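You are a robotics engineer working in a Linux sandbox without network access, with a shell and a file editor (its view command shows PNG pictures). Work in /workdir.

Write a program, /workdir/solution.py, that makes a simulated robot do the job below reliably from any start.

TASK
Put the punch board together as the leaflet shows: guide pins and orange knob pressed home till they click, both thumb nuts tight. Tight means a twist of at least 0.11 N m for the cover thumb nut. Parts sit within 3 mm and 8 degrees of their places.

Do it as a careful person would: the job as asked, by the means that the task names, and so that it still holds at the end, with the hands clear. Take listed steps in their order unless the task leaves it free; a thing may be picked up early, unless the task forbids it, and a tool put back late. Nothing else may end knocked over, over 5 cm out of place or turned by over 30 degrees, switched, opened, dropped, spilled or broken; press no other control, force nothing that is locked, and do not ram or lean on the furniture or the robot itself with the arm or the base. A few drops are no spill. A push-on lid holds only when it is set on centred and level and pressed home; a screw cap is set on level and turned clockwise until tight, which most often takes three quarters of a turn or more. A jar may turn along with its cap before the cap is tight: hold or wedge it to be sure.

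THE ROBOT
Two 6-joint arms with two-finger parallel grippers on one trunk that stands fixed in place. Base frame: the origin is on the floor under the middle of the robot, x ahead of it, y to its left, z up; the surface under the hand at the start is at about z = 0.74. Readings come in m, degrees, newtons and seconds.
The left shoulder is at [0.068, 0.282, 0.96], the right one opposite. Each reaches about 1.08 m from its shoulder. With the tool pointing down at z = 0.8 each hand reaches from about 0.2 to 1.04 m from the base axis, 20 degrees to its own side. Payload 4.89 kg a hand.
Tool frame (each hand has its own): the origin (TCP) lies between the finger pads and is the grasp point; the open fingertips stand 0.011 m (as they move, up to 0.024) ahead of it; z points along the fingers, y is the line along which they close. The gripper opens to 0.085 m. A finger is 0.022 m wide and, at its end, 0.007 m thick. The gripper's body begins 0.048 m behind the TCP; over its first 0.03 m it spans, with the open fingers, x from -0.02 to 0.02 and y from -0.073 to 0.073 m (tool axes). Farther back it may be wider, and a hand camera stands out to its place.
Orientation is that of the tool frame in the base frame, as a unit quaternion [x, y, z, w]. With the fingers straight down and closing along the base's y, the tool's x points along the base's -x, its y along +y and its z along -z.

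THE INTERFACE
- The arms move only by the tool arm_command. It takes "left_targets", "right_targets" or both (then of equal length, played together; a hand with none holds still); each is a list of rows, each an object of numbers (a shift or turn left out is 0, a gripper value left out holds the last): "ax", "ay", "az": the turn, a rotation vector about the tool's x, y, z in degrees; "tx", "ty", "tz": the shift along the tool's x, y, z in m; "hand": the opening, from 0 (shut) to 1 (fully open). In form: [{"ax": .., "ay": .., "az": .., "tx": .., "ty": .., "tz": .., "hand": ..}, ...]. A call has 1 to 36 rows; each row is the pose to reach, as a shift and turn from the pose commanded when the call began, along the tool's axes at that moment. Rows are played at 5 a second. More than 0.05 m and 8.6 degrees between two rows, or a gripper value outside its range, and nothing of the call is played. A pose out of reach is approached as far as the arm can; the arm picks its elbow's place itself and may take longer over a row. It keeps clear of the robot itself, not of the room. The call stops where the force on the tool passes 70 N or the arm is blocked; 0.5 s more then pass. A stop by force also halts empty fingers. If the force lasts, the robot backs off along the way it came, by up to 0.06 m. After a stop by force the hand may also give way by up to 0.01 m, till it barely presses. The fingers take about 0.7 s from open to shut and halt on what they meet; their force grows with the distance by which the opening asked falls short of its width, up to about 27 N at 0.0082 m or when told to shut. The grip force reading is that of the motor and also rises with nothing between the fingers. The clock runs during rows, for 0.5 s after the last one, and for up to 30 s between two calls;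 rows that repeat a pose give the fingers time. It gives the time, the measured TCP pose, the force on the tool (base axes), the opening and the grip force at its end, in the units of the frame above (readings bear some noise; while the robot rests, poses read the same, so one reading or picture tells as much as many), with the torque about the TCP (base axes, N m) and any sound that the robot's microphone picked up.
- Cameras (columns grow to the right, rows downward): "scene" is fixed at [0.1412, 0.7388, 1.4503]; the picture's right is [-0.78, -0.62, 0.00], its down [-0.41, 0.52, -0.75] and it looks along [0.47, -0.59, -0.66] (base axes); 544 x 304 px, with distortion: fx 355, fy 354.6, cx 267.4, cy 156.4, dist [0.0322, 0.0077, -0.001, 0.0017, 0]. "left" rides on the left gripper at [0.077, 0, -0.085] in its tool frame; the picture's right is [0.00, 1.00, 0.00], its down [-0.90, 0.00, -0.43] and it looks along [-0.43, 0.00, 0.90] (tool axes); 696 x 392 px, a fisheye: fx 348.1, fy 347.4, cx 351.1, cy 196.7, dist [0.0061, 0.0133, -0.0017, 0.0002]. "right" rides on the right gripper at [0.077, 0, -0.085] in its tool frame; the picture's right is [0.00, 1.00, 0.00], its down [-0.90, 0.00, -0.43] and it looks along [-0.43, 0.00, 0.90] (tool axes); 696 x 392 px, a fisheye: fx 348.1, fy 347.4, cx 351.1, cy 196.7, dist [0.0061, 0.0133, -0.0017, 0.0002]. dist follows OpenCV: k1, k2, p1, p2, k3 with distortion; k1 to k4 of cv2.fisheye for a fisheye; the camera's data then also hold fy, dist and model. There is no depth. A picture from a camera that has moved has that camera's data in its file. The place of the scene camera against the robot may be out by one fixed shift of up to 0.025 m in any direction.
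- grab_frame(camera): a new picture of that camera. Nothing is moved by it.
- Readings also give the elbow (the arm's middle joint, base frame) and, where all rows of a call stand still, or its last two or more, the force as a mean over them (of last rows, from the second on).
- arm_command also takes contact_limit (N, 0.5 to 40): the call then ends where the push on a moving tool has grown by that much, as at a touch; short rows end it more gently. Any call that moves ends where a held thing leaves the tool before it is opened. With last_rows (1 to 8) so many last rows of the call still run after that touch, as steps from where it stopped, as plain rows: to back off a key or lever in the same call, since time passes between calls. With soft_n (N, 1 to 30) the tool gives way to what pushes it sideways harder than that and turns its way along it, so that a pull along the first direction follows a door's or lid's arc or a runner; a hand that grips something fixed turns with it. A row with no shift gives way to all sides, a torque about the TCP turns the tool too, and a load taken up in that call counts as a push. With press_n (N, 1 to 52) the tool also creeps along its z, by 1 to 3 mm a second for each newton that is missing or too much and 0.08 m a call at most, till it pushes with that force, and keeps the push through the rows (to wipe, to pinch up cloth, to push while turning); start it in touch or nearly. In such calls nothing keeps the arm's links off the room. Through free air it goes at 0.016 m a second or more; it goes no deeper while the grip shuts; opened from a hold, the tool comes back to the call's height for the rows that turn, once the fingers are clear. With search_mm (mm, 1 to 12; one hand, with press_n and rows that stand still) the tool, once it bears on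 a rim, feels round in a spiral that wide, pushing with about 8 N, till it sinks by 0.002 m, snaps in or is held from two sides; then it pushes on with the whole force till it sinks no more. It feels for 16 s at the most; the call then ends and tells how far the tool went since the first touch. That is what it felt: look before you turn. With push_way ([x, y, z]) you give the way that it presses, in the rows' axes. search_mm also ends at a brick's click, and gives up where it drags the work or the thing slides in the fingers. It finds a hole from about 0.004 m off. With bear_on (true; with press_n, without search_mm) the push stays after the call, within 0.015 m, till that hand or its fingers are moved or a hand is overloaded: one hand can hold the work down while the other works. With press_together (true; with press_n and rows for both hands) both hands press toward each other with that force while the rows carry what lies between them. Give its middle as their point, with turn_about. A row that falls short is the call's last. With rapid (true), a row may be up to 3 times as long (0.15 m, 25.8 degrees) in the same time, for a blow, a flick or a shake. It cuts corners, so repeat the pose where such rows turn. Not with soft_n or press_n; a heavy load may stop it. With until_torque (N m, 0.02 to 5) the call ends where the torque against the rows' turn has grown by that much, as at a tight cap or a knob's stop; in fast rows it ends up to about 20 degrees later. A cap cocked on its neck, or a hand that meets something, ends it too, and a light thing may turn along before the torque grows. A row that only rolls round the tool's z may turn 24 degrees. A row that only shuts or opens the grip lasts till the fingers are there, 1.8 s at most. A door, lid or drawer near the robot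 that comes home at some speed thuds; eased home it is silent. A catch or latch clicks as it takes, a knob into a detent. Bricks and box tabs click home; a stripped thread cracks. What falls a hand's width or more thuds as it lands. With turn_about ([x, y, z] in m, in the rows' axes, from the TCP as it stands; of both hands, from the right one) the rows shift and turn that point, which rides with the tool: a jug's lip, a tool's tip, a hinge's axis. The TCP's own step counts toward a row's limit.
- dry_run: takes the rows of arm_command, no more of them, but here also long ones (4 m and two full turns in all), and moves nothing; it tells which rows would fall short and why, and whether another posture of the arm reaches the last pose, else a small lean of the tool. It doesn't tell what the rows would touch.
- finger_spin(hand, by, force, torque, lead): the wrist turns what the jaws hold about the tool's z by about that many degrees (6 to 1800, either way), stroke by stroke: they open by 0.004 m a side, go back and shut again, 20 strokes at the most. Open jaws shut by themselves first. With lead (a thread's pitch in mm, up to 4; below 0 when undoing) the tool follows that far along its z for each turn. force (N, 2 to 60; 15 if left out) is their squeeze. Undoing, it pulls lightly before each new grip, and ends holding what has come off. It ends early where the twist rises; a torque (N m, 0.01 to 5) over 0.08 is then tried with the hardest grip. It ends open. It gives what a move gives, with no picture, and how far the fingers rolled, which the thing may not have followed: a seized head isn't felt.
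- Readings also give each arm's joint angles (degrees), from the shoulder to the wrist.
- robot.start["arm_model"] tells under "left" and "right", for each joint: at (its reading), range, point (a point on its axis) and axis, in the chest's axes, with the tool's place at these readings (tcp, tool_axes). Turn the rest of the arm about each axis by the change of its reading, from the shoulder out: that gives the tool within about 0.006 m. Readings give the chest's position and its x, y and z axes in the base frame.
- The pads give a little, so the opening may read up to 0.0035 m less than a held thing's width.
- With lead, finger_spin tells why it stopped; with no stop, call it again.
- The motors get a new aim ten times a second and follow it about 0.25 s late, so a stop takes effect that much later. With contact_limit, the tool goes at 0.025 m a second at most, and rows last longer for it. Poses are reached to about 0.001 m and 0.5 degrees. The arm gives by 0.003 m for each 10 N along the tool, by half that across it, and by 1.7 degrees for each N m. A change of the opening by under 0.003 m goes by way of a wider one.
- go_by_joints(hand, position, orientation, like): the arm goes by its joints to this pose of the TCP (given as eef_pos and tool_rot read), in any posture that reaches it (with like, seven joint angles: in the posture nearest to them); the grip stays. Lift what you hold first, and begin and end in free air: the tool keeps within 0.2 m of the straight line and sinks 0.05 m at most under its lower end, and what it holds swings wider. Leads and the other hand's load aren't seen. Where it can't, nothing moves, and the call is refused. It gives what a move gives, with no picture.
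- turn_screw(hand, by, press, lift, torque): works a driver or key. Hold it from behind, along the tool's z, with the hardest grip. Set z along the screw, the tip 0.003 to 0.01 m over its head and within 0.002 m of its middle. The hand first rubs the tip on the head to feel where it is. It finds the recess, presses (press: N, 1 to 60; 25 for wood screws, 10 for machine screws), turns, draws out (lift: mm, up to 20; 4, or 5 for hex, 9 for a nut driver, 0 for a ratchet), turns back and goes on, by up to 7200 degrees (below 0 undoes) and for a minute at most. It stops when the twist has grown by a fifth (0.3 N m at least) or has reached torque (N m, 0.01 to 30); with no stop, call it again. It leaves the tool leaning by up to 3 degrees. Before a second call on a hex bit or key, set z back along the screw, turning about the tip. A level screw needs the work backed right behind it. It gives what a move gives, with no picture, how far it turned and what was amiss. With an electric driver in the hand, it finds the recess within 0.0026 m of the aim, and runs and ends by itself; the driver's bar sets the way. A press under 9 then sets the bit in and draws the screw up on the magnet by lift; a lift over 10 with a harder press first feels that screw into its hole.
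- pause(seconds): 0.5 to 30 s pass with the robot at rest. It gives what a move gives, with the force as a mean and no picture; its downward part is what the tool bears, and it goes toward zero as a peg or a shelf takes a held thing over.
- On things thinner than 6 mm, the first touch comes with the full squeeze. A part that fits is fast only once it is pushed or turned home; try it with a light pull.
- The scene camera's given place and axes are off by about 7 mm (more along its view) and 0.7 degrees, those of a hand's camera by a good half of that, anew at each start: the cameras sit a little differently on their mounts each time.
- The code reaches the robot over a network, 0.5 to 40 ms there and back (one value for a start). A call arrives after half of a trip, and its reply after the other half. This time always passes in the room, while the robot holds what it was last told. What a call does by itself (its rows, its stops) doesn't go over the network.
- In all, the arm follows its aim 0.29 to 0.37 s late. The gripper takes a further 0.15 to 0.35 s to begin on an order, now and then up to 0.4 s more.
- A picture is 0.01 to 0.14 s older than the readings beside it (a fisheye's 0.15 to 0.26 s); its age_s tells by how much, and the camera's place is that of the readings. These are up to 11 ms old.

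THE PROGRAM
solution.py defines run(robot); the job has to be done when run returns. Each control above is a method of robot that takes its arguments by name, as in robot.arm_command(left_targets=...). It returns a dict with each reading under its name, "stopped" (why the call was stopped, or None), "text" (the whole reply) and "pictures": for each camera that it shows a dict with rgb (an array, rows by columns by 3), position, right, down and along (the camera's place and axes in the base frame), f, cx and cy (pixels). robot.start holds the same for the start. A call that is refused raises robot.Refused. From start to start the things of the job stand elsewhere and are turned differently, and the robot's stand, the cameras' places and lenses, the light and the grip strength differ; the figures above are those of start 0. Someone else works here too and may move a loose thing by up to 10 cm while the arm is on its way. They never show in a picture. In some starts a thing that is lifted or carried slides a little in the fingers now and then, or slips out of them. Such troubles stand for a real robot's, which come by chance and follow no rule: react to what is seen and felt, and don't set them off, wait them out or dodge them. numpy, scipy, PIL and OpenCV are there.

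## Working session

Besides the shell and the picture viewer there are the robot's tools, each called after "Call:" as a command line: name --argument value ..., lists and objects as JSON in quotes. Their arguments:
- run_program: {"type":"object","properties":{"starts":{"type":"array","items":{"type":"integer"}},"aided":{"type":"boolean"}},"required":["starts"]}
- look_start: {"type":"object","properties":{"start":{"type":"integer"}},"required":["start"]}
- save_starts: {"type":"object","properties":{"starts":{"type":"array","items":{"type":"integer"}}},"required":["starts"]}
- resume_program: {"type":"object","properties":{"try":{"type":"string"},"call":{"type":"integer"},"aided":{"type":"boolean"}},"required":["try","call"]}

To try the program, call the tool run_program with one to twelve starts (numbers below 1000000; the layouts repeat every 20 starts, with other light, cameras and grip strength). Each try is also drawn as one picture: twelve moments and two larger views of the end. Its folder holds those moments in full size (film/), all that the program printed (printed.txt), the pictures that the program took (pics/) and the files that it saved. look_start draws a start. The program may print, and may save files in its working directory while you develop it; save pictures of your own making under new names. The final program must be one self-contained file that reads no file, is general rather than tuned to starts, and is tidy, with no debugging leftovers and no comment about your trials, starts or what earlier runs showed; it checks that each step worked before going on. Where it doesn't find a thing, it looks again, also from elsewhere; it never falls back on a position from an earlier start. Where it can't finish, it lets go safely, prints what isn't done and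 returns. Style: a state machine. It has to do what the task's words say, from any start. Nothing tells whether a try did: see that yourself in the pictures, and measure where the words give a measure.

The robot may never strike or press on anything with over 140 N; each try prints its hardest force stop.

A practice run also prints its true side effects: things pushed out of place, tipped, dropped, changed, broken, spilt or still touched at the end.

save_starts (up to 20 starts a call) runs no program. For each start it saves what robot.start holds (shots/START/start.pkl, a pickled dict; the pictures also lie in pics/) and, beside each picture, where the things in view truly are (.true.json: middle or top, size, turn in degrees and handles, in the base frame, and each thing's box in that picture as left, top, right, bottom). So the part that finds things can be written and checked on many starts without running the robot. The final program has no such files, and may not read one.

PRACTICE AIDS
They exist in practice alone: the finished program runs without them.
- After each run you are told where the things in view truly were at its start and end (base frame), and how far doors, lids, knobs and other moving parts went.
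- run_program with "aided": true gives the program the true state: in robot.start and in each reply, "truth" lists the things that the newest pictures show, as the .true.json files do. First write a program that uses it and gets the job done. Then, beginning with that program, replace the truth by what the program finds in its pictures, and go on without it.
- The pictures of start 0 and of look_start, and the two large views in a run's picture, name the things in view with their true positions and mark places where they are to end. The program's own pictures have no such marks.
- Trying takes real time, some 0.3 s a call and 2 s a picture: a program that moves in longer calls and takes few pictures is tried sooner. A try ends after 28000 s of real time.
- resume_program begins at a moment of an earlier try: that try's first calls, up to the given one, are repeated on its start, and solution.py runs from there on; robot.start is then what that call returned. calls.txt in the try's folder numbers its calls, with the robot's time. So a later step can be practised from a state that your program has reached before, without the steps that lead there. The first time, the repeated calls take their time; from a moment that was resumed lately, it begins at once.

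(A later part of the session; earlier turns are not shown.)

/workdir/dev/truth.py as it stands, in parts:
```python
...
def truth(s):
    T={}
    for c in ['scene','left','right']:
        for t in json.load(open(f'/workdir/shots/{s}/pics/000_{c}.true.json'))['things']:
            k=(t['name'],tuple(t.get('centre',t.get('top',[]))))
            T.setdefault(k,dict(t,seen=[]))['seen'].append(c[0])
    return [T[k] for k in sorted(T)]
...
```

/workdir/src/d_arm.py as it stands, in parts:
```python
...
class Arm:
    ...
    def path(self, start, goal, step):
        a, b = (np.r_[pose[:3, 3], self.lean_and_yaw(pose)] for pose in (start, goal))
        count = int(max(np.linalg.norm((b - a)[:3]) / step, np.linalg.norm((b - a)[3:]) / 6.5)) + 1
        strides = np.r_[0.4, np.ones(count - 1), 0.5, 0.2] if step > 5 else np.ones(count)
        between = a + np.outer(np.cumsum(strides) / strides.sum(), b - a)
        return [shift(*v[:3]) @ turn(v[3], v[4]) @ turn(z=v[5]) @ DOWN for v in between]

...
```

```bash
cd /workdir; ls; ls src dev runs tmp | head -120; wc -l src/*.py dev/*.py
```

```text
dev
pics
runs
shots
solution.py
src
start0
tmp
dev:
d2.py
dims.py
lib0.py
mont.py
truth.py

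runs:
002_start1
003_start9
004_start9
005_start9
006_start0
006_start1
006_start13
006_start17
006_start2
006_start5
006_start7
006_start8
007_start0
008_start0

src:
a_geometry.py
b_shapes.py
c_fit.py
d_arm.py

tmp:
a.png
b.png
c.png
d.png
m9.pkl
m9i.pkl
m9t.pkl
r0.png
r1.png
r2.png
  231 src/a_geometry.py
   82 src/b_shapes.py
   98 src/c_fit.py
   87 src/d_arm.py
   32 dev/d2.py
   94 dev/dims.py
   76 dev/lib0.py
   23 dev/mont.py
   13 dev/truth.py
  736 total
```

```bash
cd /workdir; cat src/a_geometry.py src/b_shapes.py
```

```text
import cv2
import numpy as np
from scipy import ndimage
from scipy.spatial import cKDTree
from scipy.spatial.transform import Rotation

# ---------------------------------------------------------------- geometry
# Lengths are in mm, angles in degrees, poses are 4 x 4 matrices.

UP = np.array([0.0, 0.0, 1.0])


def shift(x=0.0, y=0.0, z=0.0):
    pose = np.eye(4)
    pose[:3, 3] = x, y, z
    return pose


def turn(x=0.0, y=0.0, z=0.0):
    pose = np.eye(4)
    pose[:3, :3] = cv2.Rodrigues(np.radians([x, y, z]))[0]
    return pose


def inv(pose):
    out = np.eye(4)
    out[:3, :3] = pose[:3, :3].T
    out[:3, 3] = -pose[:3, :3].T @ pose[:3, 3]
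    return out


def apply(pose, points):
    return np.asarray(points, float) @ pose[:3, :3].T + pose[:3, 3]


def placed(pose, position):
    out = pose.copy()
    out[:3, 3] = position
    return out


def nudge(step):
    return shift(*step[:3]) @ turn(*step[3:6])


def turn_of(pose):
    return Rotation.from_matrix(pose[:3, :3]).as_rotvec(degrees=True)


def gap(a, b):
    """The distance and the angle between two poses."""
    return np.linalg.norm(a[:3, 3] - b[:3, 3]), np.linalg.norm(turn_of(inv(a) @ b))


def unit(vectors):
    return vectors / (np.linalg.norm(vectors, axis=-1, keepdims=True) + 1e-12)


def angle(a, b):
    return np.degrees(np.arccos(np.clip(unit(a) @ unit(b), -1, 1)))


def heading(vector):
    return np.degrees(np.arctan2(vector[1], vector[0]))


def wrap(degrees):
    return (degrees + 180) % 360 - 180


def swing(a, b):
    """The shortest turn that brings direction a to direction b."""
    return turn(*unit(np.cross(a, b)) * angle(a, b))


class View:
    """A picture, with the pose and the lens of its camera."""

    def __init__(self, picture, camera):
        self.rgb, self.given = picture["rgb"], camera
        self.lens = np.array([picture["f"], picture.get("fy", picture["f"]), picture["cx"], picture["cy"]])
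        self.dist = np.array(picture["dist"], float)
        self.blind = np.zeros(self.rgb.shape[:2], np.uint8)
        self.correct(np.zeros(10))

    def correct(self, mount):
        """Takes over a calibration: shift, turn, focal length, centre and distortion."""
        self.pose = self.given @ nudge(mount)
        self.eye = self.pose[:3, 3]
        self.focal = self.lens[:2] * (1 + mount[6] / 100)
        self.centre = self.lens[2:] + mount[7:9]
        self.k = self.dist[:4] + [mount[9] / 100, 0, 0, 0]

    def stretch(self, theta):
        t, k = theta * theta, self.k
        return 1 + t * (k[0] + t * (k[1] + t * (k[2] + t * k[3])))

    def project(self, points):
        q = (points - self.eye) @ self.pose[:3, :3]
        r = np.hypot(q[..., 0], q[..., 1]) + 1e-9
        theta = np.arctan2(r, q[..., 2])
        return q[..., :2] * (theta * self.stretch(theta) / r)[..., None] * self.focal + self.centre

    def rays(self, pixels):
        m = (pixels - self.centre) / self.focal
        bent = theta = np.hypot(m[..., 0], m[..., 1]) + 1e-9
        for _ in range(8):
            theta = bent / self.stretch(theta)
        q = np.concatenate([m * (np.sin(theta) / bent)[..., None], np.cos(theta)[..., None]], -1)
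        return q @ self.pose[:3, :3].T

    def on_level(self, pixels, z):
        rays = self.rays(pixels)
        return self.eye + rays * ((z - self.eye[2]) / np.minimum(rays[..., 2], -1e-3))[..., None]

    def mask(self, shape, pose, border):
        """Marks the part of the picture that a shape covers as blind."""
        for corners in shape.corners:
            points = ((corners[:, None] + corners) / 2).reshape(-1, 3)
            hull = cv2.convexHull(np.round(self.project(apply(pose, points))).astype(np.int32))
            cv2.fillConvexPoly(self.blind, hull, 1)
            cv2.polylines(self.blind, [hull], True, 1, border)

    def shows(self, pixels, border=4):
        rows, columns = self.blind.shape
        u, v = pixels[..., 0], pixels[..., 1]
        inside = (u > border) & (u < columns - 1 - border) & (v > border) & (v < rows - 1 - border)
        return inside & (self.blind[np.where(inside, v, 0).astype(int), np.where(inside, u, 0).astype(int)] == 0)

    def sample(self, pixels):
        pixels = pixels.astype(np.float32)
        return cv2.remap(self.rgb, pixels[..., 0], pixels[..., 1], cv2.INTER_CUBIC,
                         borderMode=cv2.BORDER_REPLICATE).astype(np.float32)


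STEP, LIGHT_LINE, DARK_LINE = 0, 1, -1


class Shape:
    """A thing's form: convex solids, and points along the edges that a picture shows of it."""

    def __init__(self, spacing=1.5):
        self.spacing = spacing
        self.points, self.tangents = np.zeros((0, 3)), np.zeros((0, 3))
        self.kinds, self.ids = np.zeros(0, int), np.zeros(0, int)
        self.planes, self.starts = np.zeros((0, 4)), []
        self.corners, self.rods = [], []

    def add(self, points, tangents, kind):
        self.ids = np.append(self.ids, [len(self.points)] * len(points))
        self.kinds = np.append(self.kinds, [kind] * len(points))
        self.points = np.vstack([self.points, points])
        self.tangents = np.vstack([self.tangents, np.broadcast_to(tangents, points.shape)])
        return self

    def spread(self, length, least=2):
        count = max(least, int(length / self.spacing + 0.618))
        return (np.arange(count) + 0.5) / count

    def line(self, a, b, kind=STEP):
        a, b = np.array(a, float), np.array(b, float)
        return self.add(a + np.outer(self.spread(np.linalg.norm(b - a)), b - a), unit(b - a), kind)

    def outline(self, polygon, z):
        for a, b in zip(polygon, polygon[1:] + polygon[:1]):
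            self.line((*a, z), (*b, z))
        return self

    def ring(self, x, y, z, radius, kind=STEP):
        a = 2 * np.pi * self.spread(2 * np.pi * radius, 16)
        c, s = np.cos(a), np.sin(a)
        return self.add(np.c_[x + radius * c, y + radius * s, z + 0 * a], np.c_[-s, c, 0 * a], kind)

    def solid(self, polygon, low, high):
        """An upright prism over a convex, anticlockwise polygon."""
        p = np.array(polygon, float)
        normals = unit((np.roll(p, -1, 0) - p) @ [[0, -1], [1, 0]])
        sides = np.c_[normals, np.zeros(len(p)), (normals * p).sum(1)]
        self.starts.append(len(self.planes))
        self.planes = np.vstack([self.planes, sides, [0, 0, 1, high], [0, 0, -1, -low]])
        self.corners.append(np.array([(*xy, z) for xy in p for z in (low, high)]))
        return self

    def frame(self, polygon, low, high):
        for xy in polygon:
            self.line((*xy, low), (*xy, high))
        return self.outline(polygon, low).outline(polygon, high)

    def prism(self, polygon, low, high):
        return self.solid(polygon, low, high).frame(polygon, low, high)

    def rod(self, x, y, radius, low, high, rims=True):
        a = np.arange(12) * np.pi / 6
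        self.rods.append((x, y, radius, low + (high - low) * self.spread(high - low)))
        if rims:
            self.ring(x, y, low, radius).ring(x, y, high, radius)
        return self.solid(np.c_[x + radius * np.cos(a), y + radius * np.sin(a)], low, high)

    def hides(self, points, eye, margin=-0.05):
        """Which of the points lie behind the solids, seen from the eye."""
        room = self.planes[:, 3] + margin - points @ self.planes[:, :3].T
        rate = (eye - points) @ self.planes[:, :3].T + 1e-9
        enter = np.maximum.reduceat(np.where(rate < 0, room / rate, 0), self.starts, 1)
        leave = np.minimum.reduceat(np.where(rate > 0, room / rate, 1), self.starts, 1)
        return (enter < leave).any(1)

    def distance(self, points):
        """About how far each point is from the solids; below 0 inside."""
        beyond = points @ self.planes[:, :3].T - self.planes[:, 3]
        return np.maximum.reduceat(beyond, self.starts, 1).min(1)

    def edges(self, eye):
        """The edge points in sight of the eye, with their tangents, kinds and edge numbers."""
        parts = [(self.points, self.tangents, self.kinds, self.ids)]
        for x, y, radius, heights in self.rods:
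            towards = np.arctan2(eye[1] - y, eye[0] - x)
            half = np.arccos(min(1.0, radius / (np.hypot(eye[0] - x, eye[1] - y) + 1e-9)))
            for a in (towards - half, towards + half) if half > 0.8 else ():
                foot = np.array([x + radius * np.cos(a), y + radius * np.sin(a), 0])
                n = len(heights)
                parts.append((foot + np.outer(heights, UP), np.tile(UP, (n, 1)),
                              np.full(n, STEP), np.full(n, -len(parts))))
        parts = [np.concatenate(column) for column in zip(*parts)]
        seen = ~self.hides(parts[0], eye)
        return [column[seen] for column in parts]


def box(x0, x1, y0, y1):
    return [(x0, y0), (x1, y0), (x1, y1), (x0, y1)]


# ---------------------------------------------------------------- the things of the job

TABLE = 740.0
DOWN = turn(y=180)
CAMERA = shift(77, 0, -85) @ turn(y=-25.5) @ turn(z=90)


def base_shape():
    plate, pocket = box(-129.8, 129.8, -93.9, 93.9), box(-25, 25, 18.9, 68.9)
    s = Shape(3).solid(plate, 0, 4.6).frame(plate, 0, 10).outline(pocket, 10).outline(pocket, 4.6)
    for side in (box(-129.8, -25, -93.9, 93.9), box(25, 129.8, -93.9, 93.9),
                 box(-26, 26, -93.9, 18.9), box(-26, 26, 68.9, 93.9)):
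        s.solid(side, 0, 10)
    for x in (-50, 50):
        s.rod(x, 55, 3, 10, 62, False).ring(x, 55, 10, 3).ring(x, 55, 64, 1.4)
    for x in (-117, 117):
        s.rod(x, 55, 3, 10, 16, False).ring(x, 55, 10, 3)
    for x in -25.4 * np.arange(1, 5):
        s.line((x, -64, 10), (x, 13, 10), LIGHT_LINE).ring(x, -71.1, 10, 3.9, LIGHT_LINE)
    s.line((8, 12, 10), (94, -74, 10), DARK_LINE).line((-129, 16, 10), (129, 16, 10))
    return s.prism(box(102.2, 121.8, 73.2, 92.8), 10, 32).ring(112, 83, 32, 7.2)


def die_shape():
    plate, block = box(-23.9, 23.9, -23.9, 23.9), box(-23.9, 23.9, -2, 23.9)
    s = Shape().solid(plate, 0, 4.9).solid(block, 0, 14.8)
    s.outline(plate, 0.5).outline(box(-23.9, 23.9, -23.9, -2), 4.9).outline(block, 14.8)
    for side in (-1, 1):
        for y, low, high in ((-23.9, 0.5, 4.9), (-2, 4.9, 14.8), (23.9, 0.5, 14.8)):
            s.line((23.9 * side, y, low), (23.9 * side, y, high))
        s.ring(13 * side, 10.9, 14.8, 3.5).line((0, -17.3, 4.9), (14.2 * side, -2, 4.9))
    return s


def punch_shape():
    s = Shape().prism(box(-22, 22, -10.6, 11), 19.1, 29).prism(box(-15, 15, -27.8, -10.6), 19.1, 29)
    s.prism([(0, -26.8), (12.9, -13.4), (-12.9, -13.4)], 0, 19.1).rod(0, -14.9, 5, 29, 35.4)
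    return s.ring(-13, 0, 29, 3.7).ring(13, 0, 29, 3.7)


def cover_shape():
    s = Shape(2).prism(box(-62, 62, -25.9, 25.9), 30, 33.3).ring(0, -4.9, 33.3, 16.7)
    s.prism(box(-38, 38, 23, 25.9), 0.9, 30).prism(box(-38, 38, -25.9, -23), 0.9, 30)
    for x in (-50, 50):
        s.prism(box(x - 11.7, x + 11.7, -1.7, 21.7), 0, 30).ring(x, 10, 33.3, 4.55)
    return s


def leaflet_shape():
    s = Shape(6).solid(box(-210, 210, 0, 300), -2, 0).outline(box(-210, 210, 0, 300), 0)
    for y in (8, 95, 182, 269):
        s.line((-201.5, y, 0), (201.5, y, 0), DARK_LINE)
    for x, low in ((-201.5, 8), (-100.7, 8), (0, 95), (100.7, 95), (201.5, 8)):
        s.line((x, low, 0), (x, 269, 0), DARK_LINE)
    return s


def board_shape(*blocks):
    s = Shape(4).prism(box(-130, 130, -120, 120), 0, 6)
    for x, y, half_x, half_y, top in blocks:
        s.prism(box(x - half_x, x + half_x, y - half_y, y + half_y), 6, top)
    return s


def fingertips(width):
    """How far the fingertips stand ahead of the TCP."""
    return np.sqrt(57.15 ** 2 - (width / 2 - 5.7) ** 2) - 32.8


def finger_shape(width):
    s, y, tip = Shape(4), width / 2, fingertips(width)
    for half, inner, outer, low, high in ((11, y, y + 7.5, tip - 38, tip), (7.5, y + 7, y + 14, tip - 42, tip - 7),
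                                          (19.5, y, y + 32, tip - 58, tip - 42),
                                          (19.5, 0.6 * y, min(73, y + 48), -60, tip - 55)):
        s.prism(box(-half, half, inner, outer), low, high).prism(box(-half, half, -outer, -inner), low, high)
    return s


PALM = (Shape(12).prism(box(-20, 20, -73, 73), -78, -48).prism(box(-38, 38, -60, 60), -145, -78)
        .prism(box(30, 100, -24, 24), -125, -72).rod(0, 0, 48, -300, -145))
```

```bash
cd /workdir; cat src/c_fit.py src/d_arm.py; cat dev/truth.py dev/mont.py dev/dims.py; cat solution.py | tail -60
```

```text
# ---------------------------------------------------------------- fitting shapes to pictures

class Trace:
    """The edges of a shape as a view should show them, and where the view does show them."""

    def __init__(self, view, shape, pose, others=()):
        points, tangents, kinds, ids = shape.edges(apply(inv(pose), view.eye))
        world = apply(pose, points)
        pixels = view.project(world)
        along = view.project(world + 0.1 * tangents @ pose[:3, :3].T) - pixels
        length = np.linalg.norm(along, axis=1) * np.linalg.norm(world - view.eye, axis=1) / view.focal[0] / 0.1
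        keep = view.shows(pixels) & (length > 0.15)
        for other, other_pose in others:
            back = inv(other_pose)
            keep &= ~other.hides(apply(back, world), apply(back, view.eye))
        self.view, self.share = view, length[keep].sum() / (length.sum() + 1e-9)
        self.points, self.kinds, self.ids, self.pixels = points[keep], kinds[keep], ids[keep], pixels[keep]
        self.length = np.minimum(length[keep], 1)
        self.along = unit(along[keep])
        self.normals = self.along @ [[0, 1], [-1, 0]]

    def crowded(self):
        """Where two edges run so close that the picture can't tell them apart."""
        i, j = cKDTree(self.pixels).query_pairs(5.0, output_type="ndarray").T
        apart = np.abs(((self.pixels[i] - self.pixels[j]) * self.normals[i]).sum(1))
        parallel = np.abs((self.normals[i] * self.normals[j]).sum(1)) > 0.9
        pair = (self.ids[i] != self.ids[j]) & parallel & (apart < 2.5)
        return np.isin(np.arange(len(self.pixels)), np.r_[i[pair], j[pair]])

    def response(self, profile):
        step = np.linalg.norm(profile[:, 5:-1] + profile[:, 4:-2] - profile[:, 2:-4] - profile[:, 1:-5], axis=2) / 3
        grey = profile.mean(2)
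        ridge = (2 * grey[:, 3:-3] - grey[:, :-6] - grey[:, 6:]) * self.kinds[:, None]
        return np.where(self.kinds[:, None] == STEP, step, ridge)

    def search(self, reach):
        """Looks across each edge, up to reach pixels either way, for the best step or line."""
        offsets = np.arange(-np.ceil(reach) - 2, np.ceil(reach) + 2.1, 0.5)
        across = self.pixels[:, None] + offsets[:, None] * self.normals[:, None]
        profile = sum(self.view.sample(across + s * self.along[:, None]) for s in (-1.2, 0, 1.2)) / 3
        response, light = self.response(profile), self.response(255 * (profile / 255) ** 2.2)
        before, here, after = light[:, :-2], light[:, 1:-1], light[:, 2:]
        offsets = offsets[4:-4]
        contrast = np.maximum(response[:, 1:-1], 0) / (2.0 + 0.025 * profile[:, 4:-4].mean(2))
        quality = (here >= before) * (here > after) * contrast ** 2 / (1 + contrast ** 2)
        best = np.argmax(quality * (1 + 0.1 * np.log1p(contrast)) * np.exp(-0.7 * (offsets / reach) ** 2), 1)
        at = np.arange(len(best)), best
        bend = np.minimum(before[at] - 2 * here[at] + after[at], -1e-6)
        self.offset = offsets[best] + 0.5 * np.clip(0.5 * (before[at] - after[at]) / bend, -0.5, 0.5)
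        self.found = self.pixels + self.offset[:, None] * self.normals
        self.quality = quality[at]
        self.worth = self.length * np.where(self.crowded(), 0.25, 1)
        return self

    def misses(self, pose):
        return ((self.view.project(apply(pose, self.points)) - self.found) * self.normals).sum(1)


def traces_of(shape, poses, views, reach, others=()):
    traces = [Trace(view, shape, pose, others) for view, pose in zip(views, poses)]
    return [trace.search(reach) for trace in traces if len(trace.points) > 5]


def agreement(traces):
    """The share of the edges, 0 to 1, that the pictures show just where they should be."""
    hits = sum((t.worth * t.quality * np.exp(-0.5 * (t.offset / 0.8) ** 2)).sum() for t in traces)
    return hits / (sum(t.worth.sum() for t in traces) + 3)


def solve(misses, values, spreads, weights, scale):
    """Robust least squares; each value is drawn towards 0 according to its spread."""
    for _ in range(3):
        now = misses(values)
        slopes = np.array([misses(values + 1e-3 * e) - now for e in np.eye(len(values))]) / 1e-3
        weighted = slopes * weights / (1 + (now / scale) ** 2) ** 2
        pull = 1 / np.square(spreads)
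        values = values - np.linalg.solve(weighted @ slopes.T + np.diag(pull), weighted @ now + pull * values)
    return values


def fit(shape, pose, views, spreads=(5, 5, 5, 5, 5, 5), reaches=(6, 4, 2.5, 1.5), others=()):
    """Moves a shape till its edges lie on those in the views. Gives its pose and the agreement."""
    values = np.zeros(6)
    for reach in reaches:
        traces = traces_of(shape, [pose @ nudge(values)] * len(views), views, reach, others)
        if not traces:
            return pose, 0.0

        def misses(trial):
            moved = pose @ nudge(trial)
            return np.concatenate([trace.misses(moved) for trace in traces])

        weights = np.concatenate([trace.worth * trace.quality for trace in traces])
        values = solve(misses, values, spreads, weights, 0.6 * reach)
    pose = pose @ nudge(values)
    return pose, agreement(traces_of(shape, [pose] * len(views), views, 2, others))


# ---------------------------------------------------------------- an arm

class Arm:
    """One arm with its gripper and its camera."""

    def __init__(self, robot, side):
        self.robot, self.side = robot, side
        self.sign = 1 if side == "left" else -1
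        self.shoulder = 1000 * (np.array(robot.start["arm_model"][side]["point"][0]) + robot.start["chest position"])
        self.mount = np.zeros(10)
        self.note(robot.start)

    def note(self, reply):
        self.tool = shift(*np.array(reply[self.side + "_eef_pos"]) * 1000)
        self.tool[:3, :3] = Rotation.from_quat(reply[self.side + "_tool_rot"]).as_matrix()
        self.width = 1000 * reply[self.side + "_width"]
        self.force = np.array(reply.get(self.side + "_mean force", reply[self.side + "_force"]))
        return reply

    def posture(self, tool):
        """How far the arm must stretch for a pose, its pan, its wrist's roll and its wrist's joints."""
        wrist = apply(tool, [0, 0, -242])
        out = wrist - self.shoulder
        pan = heading(out) + self.sign * np.degrees(np.arcsin(134 / max(134, np.hypot(*out[:2]))))
        across = turn(z=pan)[:3, 1]
        ahead = unit(np.cross(tool[:3, 2], across))
        inner = wrist - 100 * ahead
        outer = inner + self.sign * 134 * across
        roll = np.degrees(np.arctan2(-ahead @ tool[:3, 1], -ahead @ tool[:3, 0]))
        return np.linalg.norm(outer - self.shoulder), pan, roll, np.array([inner, outer])

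    def reaches(self, tool):
        stretch, _, roll, joints = self.posture(tool)
        ahead = np.hypot(*(joints[1] - self.shoulder)[:2])
        return stretch < 800 and ahead > 190 and abs(roll) < 168 and joints[0, 2] > TABLE + 85

    def lean_and_yaw(self, tool):
        """A pose's turn as a lean and a yaw, counted so that the wrist never has to pass its stop."""
        lean = swing(-UP, tool[:3, 2])
        _, pan, roll, _ = self.posture(tool)
        yaw = heading(-(inv(lean) @ tool)[:3, 0])
        return np.r_[turn_of(lean)[:2], pan + roll + wrap(yaw - pan - roll)]

    def path(self, start, goal, step):
        a, b = (np.r_[pose[:3, 3], self.lean_and_yaw(pose)] for pose in (start, goal))
        count = int(max(np.linalg.norm((b - a)[:3]) / step, np.linalg.norm((b - a)[3:]) / 6.5)) + 1
        strides = np.r_[0.4, np.ones(count - 1), 0.5, 0.2] if step > 5 else np.ones(count)
        between = a + np.outer(np.cumsum(strides) / strides.sum(), b - a)
        return [shift(*v[:3]) @ turn(v[3], v[4]) @ turn(z=v[5]) @ DOWN for v in between]

    def play(self, poses, width=None, **options):
        for chunk in np.array_split(poses, (len(poses) + 35) // 36):
            rows = []
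            for pose in chunk:
                step = inv(self.tool) @ pose
                row = dict(zip(("tx", "ty", "tz", "ax", "ay", "az"), np.r_[step[:3, 3] / 1000, turn_of(step)].tolist()))
                rows.append(row if width is None else dict(row, hand=float(np.clip(width / 85, 0, 1))))
            reply = self.note(self.robot.arm_command(**{self.side + "_targets": rows}, **options))
            if reply["stopped"]:
                break
        return reply

    def move(self, *goals, step=42, rest=1, width=None, **options):
        """Goes through the goals in straight lines, step mm a row, and rests for some rows."""
        poses = [self.tool]
        for goal in goals:
            poses += self.path(poses[-1], goal, step)
        return self.play(poses[1:] + poses[-1:] * rest, width, **options)

    def grip(self, width):
        return self.move(rest=3, width=width)

    def view(self, picture=None):
        picture = picture or self.robot.grab_frame(camera=self.side)["pictures"][self.side]
        view = View(picture, self.tool @ CAMERA)
        view.side, view.tool = self.side, self.tool
        view.correct(self.mount)
        view.mask(finger_shape(self.width), self.tool, 5 if self.mount.any() else 25)
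        return view


def viewpoint(target, distance, yaw, pitch=0.0, roll=0.0, offset=8.0):
    """The tool pose that shows the target offset degrees above the middle of the picture."""
    tool = turn(z=yaw) @ turn(y=-pitch) @ turn(x=roll) @ DOWN
    return placed(tool, target - apply(tool @ CAMERA @ turn(x=offset), [0, 0, distance]))


import json,pickle,numpy as np
def truth(s):
    T={}
    for c in ['scene','left','right']:
        for t in json.load(open(f'/workdir/shots/{s}/pics/000_{c}.true.json'))['things']:
            k=(t['name'],tuple(t.get('centre',t.get('top',[]))))
            T.setdefault(k,dict(t,seen=[]))['seen'].append(c[0])
    return [T[k] for k in sorted(T)]
if __name__=='__main__':
    for s in range(20):
        d=pickle.load(open(f'/workdir/shots/{s}/start.pkl','rb'))
        print('==',s,d['pictures']['scene']['position'],d['pictures']['left']['rgb'].shape,d['pictures']['left']['f'],d['pictures']['right']['f'],d['pictures']['left']['model'],d['chest position'])
        print('  '+'; '.join(f"{t['name'].replace('punch parts ','').replace('punch board ','').replace('brown scoring ','').replace('cover thumb ','').replace('orange push ','')} {t['centre'][0]:.2f},{t['centre'][1]:.2f} y{t['yaw']:.0f}"+(f" T{t['tilt']}" if t['tilt'] else '') for t in truth(s)))
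import sys;sys.path.insert(0,'/workdir/dev')
from lib0 import *
def mont(ims,cols,path='/workdir/tmp/a.png'):
    h=max(i.shape[0] for i in ims);w=max(i.shape[1] for i in ims)
    ims=[np.pad(i if i.ndim==3 else np.dstack([i]*3),((0,h-i.shape[0]),(0,w-i.shape[1]),(0,0))) for i in ims]
    while len(ims)%cols: ims.append(np.zeros_like(ims[0]))
    cv2.imwrite(path,np.vstack([np.hstack(ims[i:i+cols]) for i in range(0,len(ims),cols)])[...,::-1])
def crop(im,c,r,k,g=1):
    rx_,ry_=(r,r) if np.isscalar(r) else r
    M=np.array([[k,0,-(c[0]-rx_)*k],[0,k,-(c[1]-ry_)*k]],float)
    o=cv2.warpAffine(im,M,(int(2*rx_*k),int(2*ry_*k)),flags=cv2.INTER_CUBIC)
    return (255*(o/255.)**g).astype(np.uint8)
def ortho(c,o,R,xr,yr,res,g=0.6,grid=10):
    X,Y=np.meshgrid(np.arange(xr[0],xr[1],res),np.arange(yr[1],yr[0],-res))
    P=np.array(o)+np.stack([X,Y,0*X],-1)/1000@R.T;uv=c.proj(P).astype(np.float32)
    im=cv2.remap(c.rgb,uv[...,0],uv[...,1],cv2.INTER_CUBIC);im=(255*(im/255.)**g).astype(np.uint8)
    if grid:
        for x in range(int(np.ceil(xr[0]/grid))*grid,xr[1],grid):
            cv2.putText(im,str(x),(int((x-xr[0])/res)-8,10),0,0.35,(0,255,0))
            for y in range(int(np.ceil(yr[0]/grid))*grid,yr[1],grid):
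                cv2.circle(im,(round((x-xr[0])/res),round((yr[1]-y)/res)),1,(0,255,0),-1)
                cv2.putText(im,str(y),(0,int((yr[1]-y)/res)+3),0,0.35,(0,255,0))
    return im
import sys,pickle;sys.path.insert(0,'/workdir/dev')
from mont import mont,crop
exec(open('/workdir/src/a_geometry.py').read());exec(open('/workdir/src/c_fit.py').read())
def mkview(p):
    v=View(p);v.tag=p['tag'];v.hand=p['hand']
    for poly in ([(198,238),(242,238),(248,310),(215,392),(30,392),(75,312),(160,305)],):
        cv2.fillPoly(v.blind,[np.array(poly)],1);cv2.fillPoly(v.blind,[np.array([(702-a,b) for a,b in poly])],1)
    return v
def draw(view,shape,pose,k=3,r=None,g=.6,others=(),size=None):
    t=Trace(view,shape,pose,others)
    if len(t.points)<2: return np.zeros((10,10,3),np.uint8)
    t.search(2);lo,hi=t.pixels.min(0),t.pixels.max(0);c=(lo+hi)/2
    r=r or (hi-lo).max()/2+8
    if size: k=size/2/r
    im=np.ascontiguousarray(crop(view.rgb,c,r,k,g))
    for p,q,o in zip(t.pixels,t.quality,t.offset):
        x=(p-c+r)*k;cv2.circle(im,(int(x[0]*16),int(x[1]*16)),12,(0,255,0) if q>.4 and abs(o)<.8 else (255,0,0),-1,cv2.LINE_AA,4)
    return im
def fitdims(make,dims,free,groups,mounts,fitmount=False,reaches=(6,4,3,2,1.5,1.5),intr=1e-4,ps=(5,5,5,5,5,5)):
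    """groups: list of [pose,views]"""
    dims=dict(dims);hands=sorted(mounts);ng=len(groups)
    x=np.r_[np.zeros(6*ng+len(free)),np.concatenate([mounts[h] for h in hands]) if fitmount else []]
    sp=np.r_[list(ps)*ng,[3]*len(free),([9,9,9,2,2,2]+[intr]*4)*len(hands) if fitmount else []]
    cache={}
    def un(x):
        key=tuple(x[6*ng:6*ng+len(free)])
        d=dict(dims);d.update({k:dims[k]+x[6*ng+i] for i,k in enumerate(free)})
        if key not in cache: cache[key]=make(**d)
        m={h:x[6*ng+len(free)+10*i:][:10] for i,h in enumerate(hands)} if fitmount else mounts
        for _,vs in groups:
            for v in vs: v.correct(m[v.hand])
        return cache[key],[g[0]@nudge(x[6*i:]) for i,g in enumerate(groups)],d,m
    for reach in reaches:
        sh,poses,d,m=un(x);T=[];x0=x.copy()
        pert=[make(**dict(d,**{k:d[k]+1e-4})) for k in free]
        for i,(_,vs) in enumerate(groups):
            for t in traces_of(sh,[poses[i]]*len(vs),vs,reach):
                t.g=i;eye=apply(inv(poses[i]),t.view.eye);D=[]
                for s in pert:
                    P=s.edges(eye)[0];dd,j=cKDTree(P).query(t.points);D.append((P[j]-t.points)/1e-4*(dd<1e-3)[:,None])
                t.D=np.array(D).reshape(len(free),len(t.points),3);t.p0=t.points;T.append(t)
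        def mis(x):
            y=x.copy();y[6*ng:6*ng+len(free)]=x0[6*ng:6*ng+len(free)]
            _,poses,_,_=un(y);dx=(x-x0)[6*ng:6*ng+len(free)];o=[]
            for t in T: t.points=t.p0+np.tensordot(dx,t.D,1);o.append(t.misses(poses[t.g]))
            return np.concatenate(o)
        w=np.concatenate([t.worth*t.quality for t in T]);x=solve(mis,x,sp,w,.6*reach)
    r=mis(x);sh,poses,d,m=un(x)
    print('med',np.median(np.abs(r[w>.5])).round(3),'agree',[round(float(agreement([t])),2) for t in T]);print({k:round(float(d[k]),2) for k in free})
    for p in poses: print(p[:3,3].round(2),Rotation.from_matrix(p[:3,:3]).as_euler('ZYX',degrees=True).round(2))
    if fitmount: print({h:m[h].round(2).tolist() for h in m})
    return sh,poses,d,m
def base(W=130,H=94,top=10,py=44,ph=25,pd=4,sx=50,sy=55,sr=3,sz=64,sc=2,sb=61,px=118,pr=3,pz=16,hx=113,hy=83,hh=11,hz=34,hr=7,dy=16,l0=25.4,ls=25.4,cy=-71,cr=4.2,d0=13,d1=-75):
    s=Shape(3).solid(box(-W,W,-H,H),0,top-pd).frame(box(-W,W,-H,H),0,top)
    for b in (box(-W,-ph,-H,H),box(ph,W,-H,H),box(-W,W,-H,py-ph),box(-W,W,py+ph,H)): s.solid(b,0,top)
    s.outline(box(-ph,ph,py-ph,py+ph),top).outline(box(-ph,ph,py-ph,py+ph),top-pd)
    for g in(-1,1):
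        s.rod(g*sx,sy,sr,top,sb,False).ring(g*sx,sy,top,sr).ring(g*sx,sy,sz,sc).rod(g*px,sy,pr,top,pz,False).ring(g*px,sy,top,pr)
    s.prism(box(hx-hh,hx+hh,hy-hh,hy+hh),top,hz).ring(hx,hy,hz,hr).line((-W,dy,top),(W,dy,top))
    for i in range(4): s.line((-l0-i*ls,-64,top),(-l0-i*ls,13,top),1).ring(-l0-i*ls,cy,top,cr,1)
    s.line((8,d0-2,top),(94,d1+2,top),-1)
    return s
import inspect
def dflt(f): return {k:v.default for k,v in inspect.signature(f).parameters.items()}
MOUNT=shift(77,0,-85);MOUNT[:3,:3]=Rotation.from_matrix(np.array([[0,1,0],[-0.9026,0,-0.4305],[-0.4305,0,0.9026]]).T).as_matrix()
def T4(t):
    T=shift(*t[0]*1000);T[:3,:3]=t[1];return T
def load(run,src='tcp'):
    V=[]
    for p in pickle.load(open(f'/workdir/runs/{run}/log.pkl','rb')):
        v=mkview(p);v.p=p;v.tool=T4(p['tcp']);v.cam=v.given
        if src!='cam': v.given=T4(p[src])@MOUNT
        v.correct(np.zeros(10));V.append(v)
    return V
BD=dict(W=129.7,H=93.8,top=10,py=44,ph=25,pd=5,sz=64,hh=9.8,hz=31.5,hx=112,px=117,sc=1.4,d0=13.8,d1=-76,cr=3.9,hr=7.2,cy=-71.1)
def die(W=24,H=24,y0=-2,z1=5,z2=15,hx=13,hy=11,hr=3.5,ty=-16,tx=14):
    s=Shape().solid(box(-W,W,-H,H),0,z1).solid(box(-W,W,y0,H),0,z2)
    s.outline(box(-W,W,-H,H),0).outline(box(-W,W,-H,y0),z1).outline(box(-W,W,y0,H),z2)
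    for g in(-1,1):
        s.line((g*W,-H,0),(g*W,-H,z1)).line((g*W,y0,z1),(g*W,y0,z2)).line((g*W,H,0),(g*W,H,z2)).ring(g*hx,hy,z2,hr).line((0,ty,z1),(g*tx,y0,z1))
    return s
def punch(W=22,y1=10.5,y0=-10.5,z0=20,z1=28,w=15,yf=-27,hx=13,hr=3.5,sy=-15,sr=5,sz=36,by=-28,bx=11,bm=-17,bb=-6,bz=0):
    s=Shape().prism(box(-W,W,y0,y1),z0,z1).prism(box(-w,w,yf,y0),z0,z1).rod(0,sy,sr,z1,sz).prism([(0,by),(bx,bm),(0,bb),(-bx,bm)],bz,z0)
    return s.ring(-hx,0,z1,hr).ring(hx,0,z1,hr)
def cover(W=62,H=26,z0=31,z1=34,hx=50,hy=10,hr=4,ky=-5,kr=16.5):
    s=Shape(2).prism(box(-W,W,-H,H),z0,z1).ring(-hx,hy,z1,hr).ring(hx,hy,z1,hr).ring(0,ky,z1,kr)
    return s
def fence(W=51.5,H=13,z=10,a=-29,b=38,ra=3.8,rb=3.7,ya=0,yb=0):
    return Shape(2).prism(box(-W,W,-H,H),0,z).ring(a,ya,z,ra).ring(b,yb,z,rb)
def allviews():
    V=load('004_start9')+load('005_start9');m=pickle.load(open('/workdir/tmp/m9t.pkl','rb'))
    for v in V: v.correct(m[v.hand])
    return (lambda *t:[v for v in V if v.tag in t]),m
np.set_printoptions(suppress=True,linewidth=200)
            for pose in chunk:
                step = inv(self.tool) @ pose
                row = dict(zip(("tx", "ty", "tz", "ax", "ay", "az"), np.r_[step[:3, 3] / 1000, turn_of(step)].tolist()))
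                rows.append(row if width is None else dict(row, hand=float(np.clip(width / 85, 0, 1))))
            reply = self.note(self.robot.arm_command(**{self.side + "_targets": rows}, **options))
            if reply["stopped"]:
                break
        return reply

    def move(self, *goals, step=42, rest=1, width=None, **options):
        """Goes through the goals in straight lines, step mm a row, and rests for some rows."""
        poses = [self.tool]
        for goal in goals:
            poses += self.path(poses[-1], goal, step)
        return self.play(poses[1:] + poses[-1:] * rest, width, **options)

    def grip(self, width):
        return self.move(rest=3, width=width)

    def view(self, picture=None):
        picture = picture or self.robot.grab_frame(camera=self.side)["pictures"][self.side]
        view = View(picture, self.tool @ CAMERA)
        view.side, view.tool = self.side, self.tool
        view.correct(self.mount)
        view.mask(finger_shape(self.width), self.tool, 5 if self.mount.any() else 25)
        return view


def viewpoint(target, distance, yaw, pitch=0.0, roll=0.0, offset=8.0):
    """The tool pose that shows the target offset degrees above the middle of the picture."""
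    tool = turn(z=yaw) @ turn(y=-pitch) @ turn(x=roll) @ DOWN
    return placed(tool, target - apply(tool @ CAMERA @ turn(x=offset), [0, 0, distance]))


def run(robot):
    np.set_printoptions(suppress=True,linewidth=250,precision=1)
    f=open('log.txt','w');a=Arm(robot,'right')
    def e(T): return np.r_[(a.tool-T)[:3,3],turn_of(a.tool@inv(T))]
    def pr(n,o,k=3): print(n,file=f);[print(' '.join('%.1f'%x for x in r),file=f) for r in np.array(o).T[:k]]
    T=shift(700,-100,860)@turn(z=40)@DOWN;a.move(T)
    o=[e(T)]
    for d in [.2]*14+[-.2]*14: a.note(robot.arm_command(right_targets=[{'tx':d/1000}]));o.append(e(T))
    pr('tx .2',o)
    o=[e(T)]
    for d in [1]*5+[-1]*5+[2.5,-2.5]*3: a.note(robot.arm_command(right_targets=[{'tx':d/1000}]));o.append(e(T))
    pr('tx 1',o)
    o=[e(T)]
    for d in [.15]*8+[-.15]*8: a.note(robot.arm_command(right_targets=[{'ax':d}]));o.append(e(T))
    pr('ax',o,6)
    for kw in (dict(contact_limit=5),dict(soft_n=5)):
        o=[e(T)]
        for d in [.25]*8+[-.25]*8: a.note(robot.arm_command(right_targets=[{'tx':d/1000}]*2,**kw));o.append(e(T))
        pr(str(kw),o)
    o=[]
    for d in np.arange(10)*.25:
        G=shift(d,0,0)@T
        try: r=a.note(robot.go_by_joints(hand='right',position=(G[:3,3]/1000).tolist(),orientation=Rotation.from_matrix(G[:3,:3]).as_quat().tolist()));o.append(e(T))
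        except robot.Refused as x: print(x,file=f);break
    pr('joints',o,6)
    f.close()
```

View /workdir/start0/pics/000_scene.png

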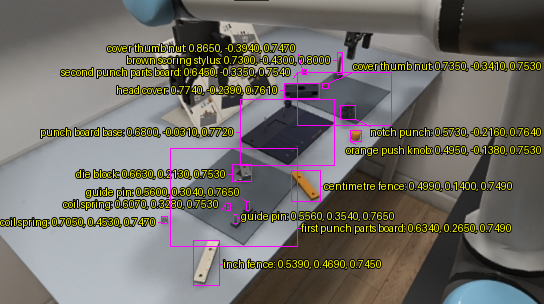

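```bash
cd /workdir; ls runs/006_start0 runs/006_start0/* | head -70; python3 -c "
import sys;sys.path.insert(0,'dev')
from truth import *
for t in truth(0): print(t)
"; ls pics | head -40
```

```text
runs/006_start0/calls.txt
runs/006_start0/film.png
runs/006_start0/printed.txt
runs/006_start0/solution.py
runs/006_start0/survey.pkl

runs/006_start0:
calls.txt
film
film.png
pics
printed.txt
solution.py
survey.pkl

runs/006_start0/film:
00_0s.png
01_6s.png
02_20s.png
03_28s.png
04_42s.png
05_50s.png
06_68s.png
07_76s.png
08_90s.png
09_100s.png
10_117s.png
11_117s.png

runs/006_start0/pics:
000_left.json
000_left.png
000_right.json
000_right.png
000_scene.json
000_scene.png
004_right.json
004_right.png
006_right.json
006_right.png
008_right.json
008_right.png
011_right.json
011_right.png
013_right.json
013_right.png
015_right.json
015_right.png
018_right.json
018_right.png
020_right.json
020_right.png
022_right.json
022_right.png
025_right.json
025_right.png
027_right.json
027_right.png
030_right.json
030_right.png
033_right.json
033_right.png
035_right.json
035_right.png
037_right.json
037_right.png
040_right.json
040_right.png
042_right.json
042_right.png
{'name': 'brown scoring stylus', 'centre': [0.73, -0.43, 0.8], 'size': [0.012, 0.012, 0.107], 'yaw': -90.0, 'tilt': 0, 'foot_top_z': [0.746, 0.853], 'box': [337, 52, 342, 74], 'seen': ['s', 'l', 'r']}
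{'name': 'centimetre fence', 'centre': [0.499, 0.14, 0.749], 'size': [0.103, 0.026, 0.01], 'yaw': 158.0, 'tilt': 5, 'foot_top_z': [0.74, 0.758], 'box': [291, 170, 320, 201], 'seen': ['s', 'l', 'r']}
{'name': 'coil spring', 'centre': [0.607, 0.328, 0.753], 'size': [0.012, 0.012, 0.014], 'yaw': -4.0, 'tilt': 0, 'foot_top_z': [0.746, 0.76], 'box': [225, 203, 230, 210], 'seen': ['s', 'l', 'r']}
{'name': 'coil spring', 'centre': [0.705, 0.453, 0.747], 'size': [0.012, 0.012, 0.014], 'yaw': -80.0, 'tilt': 0, 'foot_top_z': [0.74, 0.754], 'box': [161, 216, 167, 223], 'seen': ['s', 'l', 'r']}
{'name': 'cover thumb nut', 'centre': [0.735, -0.341, 0.753], 'size': [0.022, 0.022, 0.014], 'yaw': -86.0, 'tilt': 0, 'foot_top_z': [0.746, 0.76], 'box': [322, 83, 328, 88], 'seen': ['s', 'l', 'r']}
{'name': 'cover thumb nut', 'centre': [0.865, -0.394, 0.747], 'size': [0.022, 0.022, 0.014], 'yaw': -51.0, 'tilt': 0, 'foot_top_z': [0.74, 0.754], 'box': [302, 69, 306, 74], 'seen': ['s', 'l', 'r']}
{'name': 'die block', 'centre': [0.663, 0.213, 0.753], 'size': [0.048, 0.048, 0.015], 'yaw': 142.0, 'tilt': 0, 'foot_top_z': [0.746, 0.761], 'box': [232, 164, 251, 181], 'seen': ['s', 'l', 'r']}
{'name': 'first punch parts board', 'centre': [0.634, 0.265, 0.749], 'size': [0.26, 0.24, 0.018], 'yaw': -85.0, 'tilt': 0, 'foot_top_z': [0.74, 0.758], 'box': [170, 148, 297, 246], 'seen': ['s', 'l', 'r']}
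{'name': 'guide pin', 'centre': [0.556, 0.354, 0.765], 'size': [0.006, 0.006, 0.038], 'yaw': -85.0, 'tilt': 0, 'foot_top_z': [0.746, 0.784], 'box': [233, 214, 237, 223], 'seen': ['s', 'l', 'r']}
{'name': 'guide pin', 'centre': [0.56, 0.304, 0.765], 'size': [0.006, 0.006, 0.038], 'yaw': -85.0, 'tilt': 0, 'foot_top_z': [0.746, 0.784], 'box': [246, 201, 249, 210], 'seen': ['s', 'l', 'r']}
{'name': 'head cover', 'centre': [0.774, -0.239, 0.761], 'size': [0.124, 0.052, 0.034], 'yaw': -144.0, 'tilt': 3, 'foot_top_z': [0.74, 0.781], 'box': [284, 83, 319, 98], 'seen': ['s', 'l', 'r']}
{'name': 'inch fence', 'centre': [0.539, 0.469, 0.745], 'size': [0.103, 0.026, 0.01], 'yaw': -62.0, 'tilt': 0, 'foot_top_z': [0.74, 0.75], 'box': [193, 240, 219, 285], 'seen': ['s', 'l', 'r']}
{'name': 'notch punch', 'centre': [0.573, -0.216, 0.764], 'size': [0.044, 0.039, 0.036], 'yaw': 139.0, 'tilt': 0, 'foot_top_z': [0.746, 0.782], 'box': [340, 105, 355, 119], 'seen': ['s', 'l', 'r']}
{'name': 'orange push knob', 'centre': [0.495, -0.138, 0.753], 'size': [0.03, 0.03, 0.026], 'yaw': -40.0, 'tilt': 0, 'foot_top_z': [0.74, 0.766], 'box': [350, 130, 361, 141], 'seen': ['s', 'l', 'r']}
{'name': 'punch board base', 'centre': [0.68, -0.031, 0.772], 'size': [0.26, 0.188, 0.064], 'yaw': -90.0, 'tilt': 0, 'foot_top_z': [0.74, 0.804], 'box': [240, 99, 334, 165], 'seen': ['s', 'l', 'r']}
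{'name': 'second punch parts board', 'centre': [0.645, -0.335, 0.754], 'size': [0.26, 0.24, 0.028], 'yaw': -90.0, 'tilt': 0, 'foot_top_z': [0.74, 0.768], 'box': [297, 72, 391, 125], 'seen': ['s', 'l', 'r']}
```

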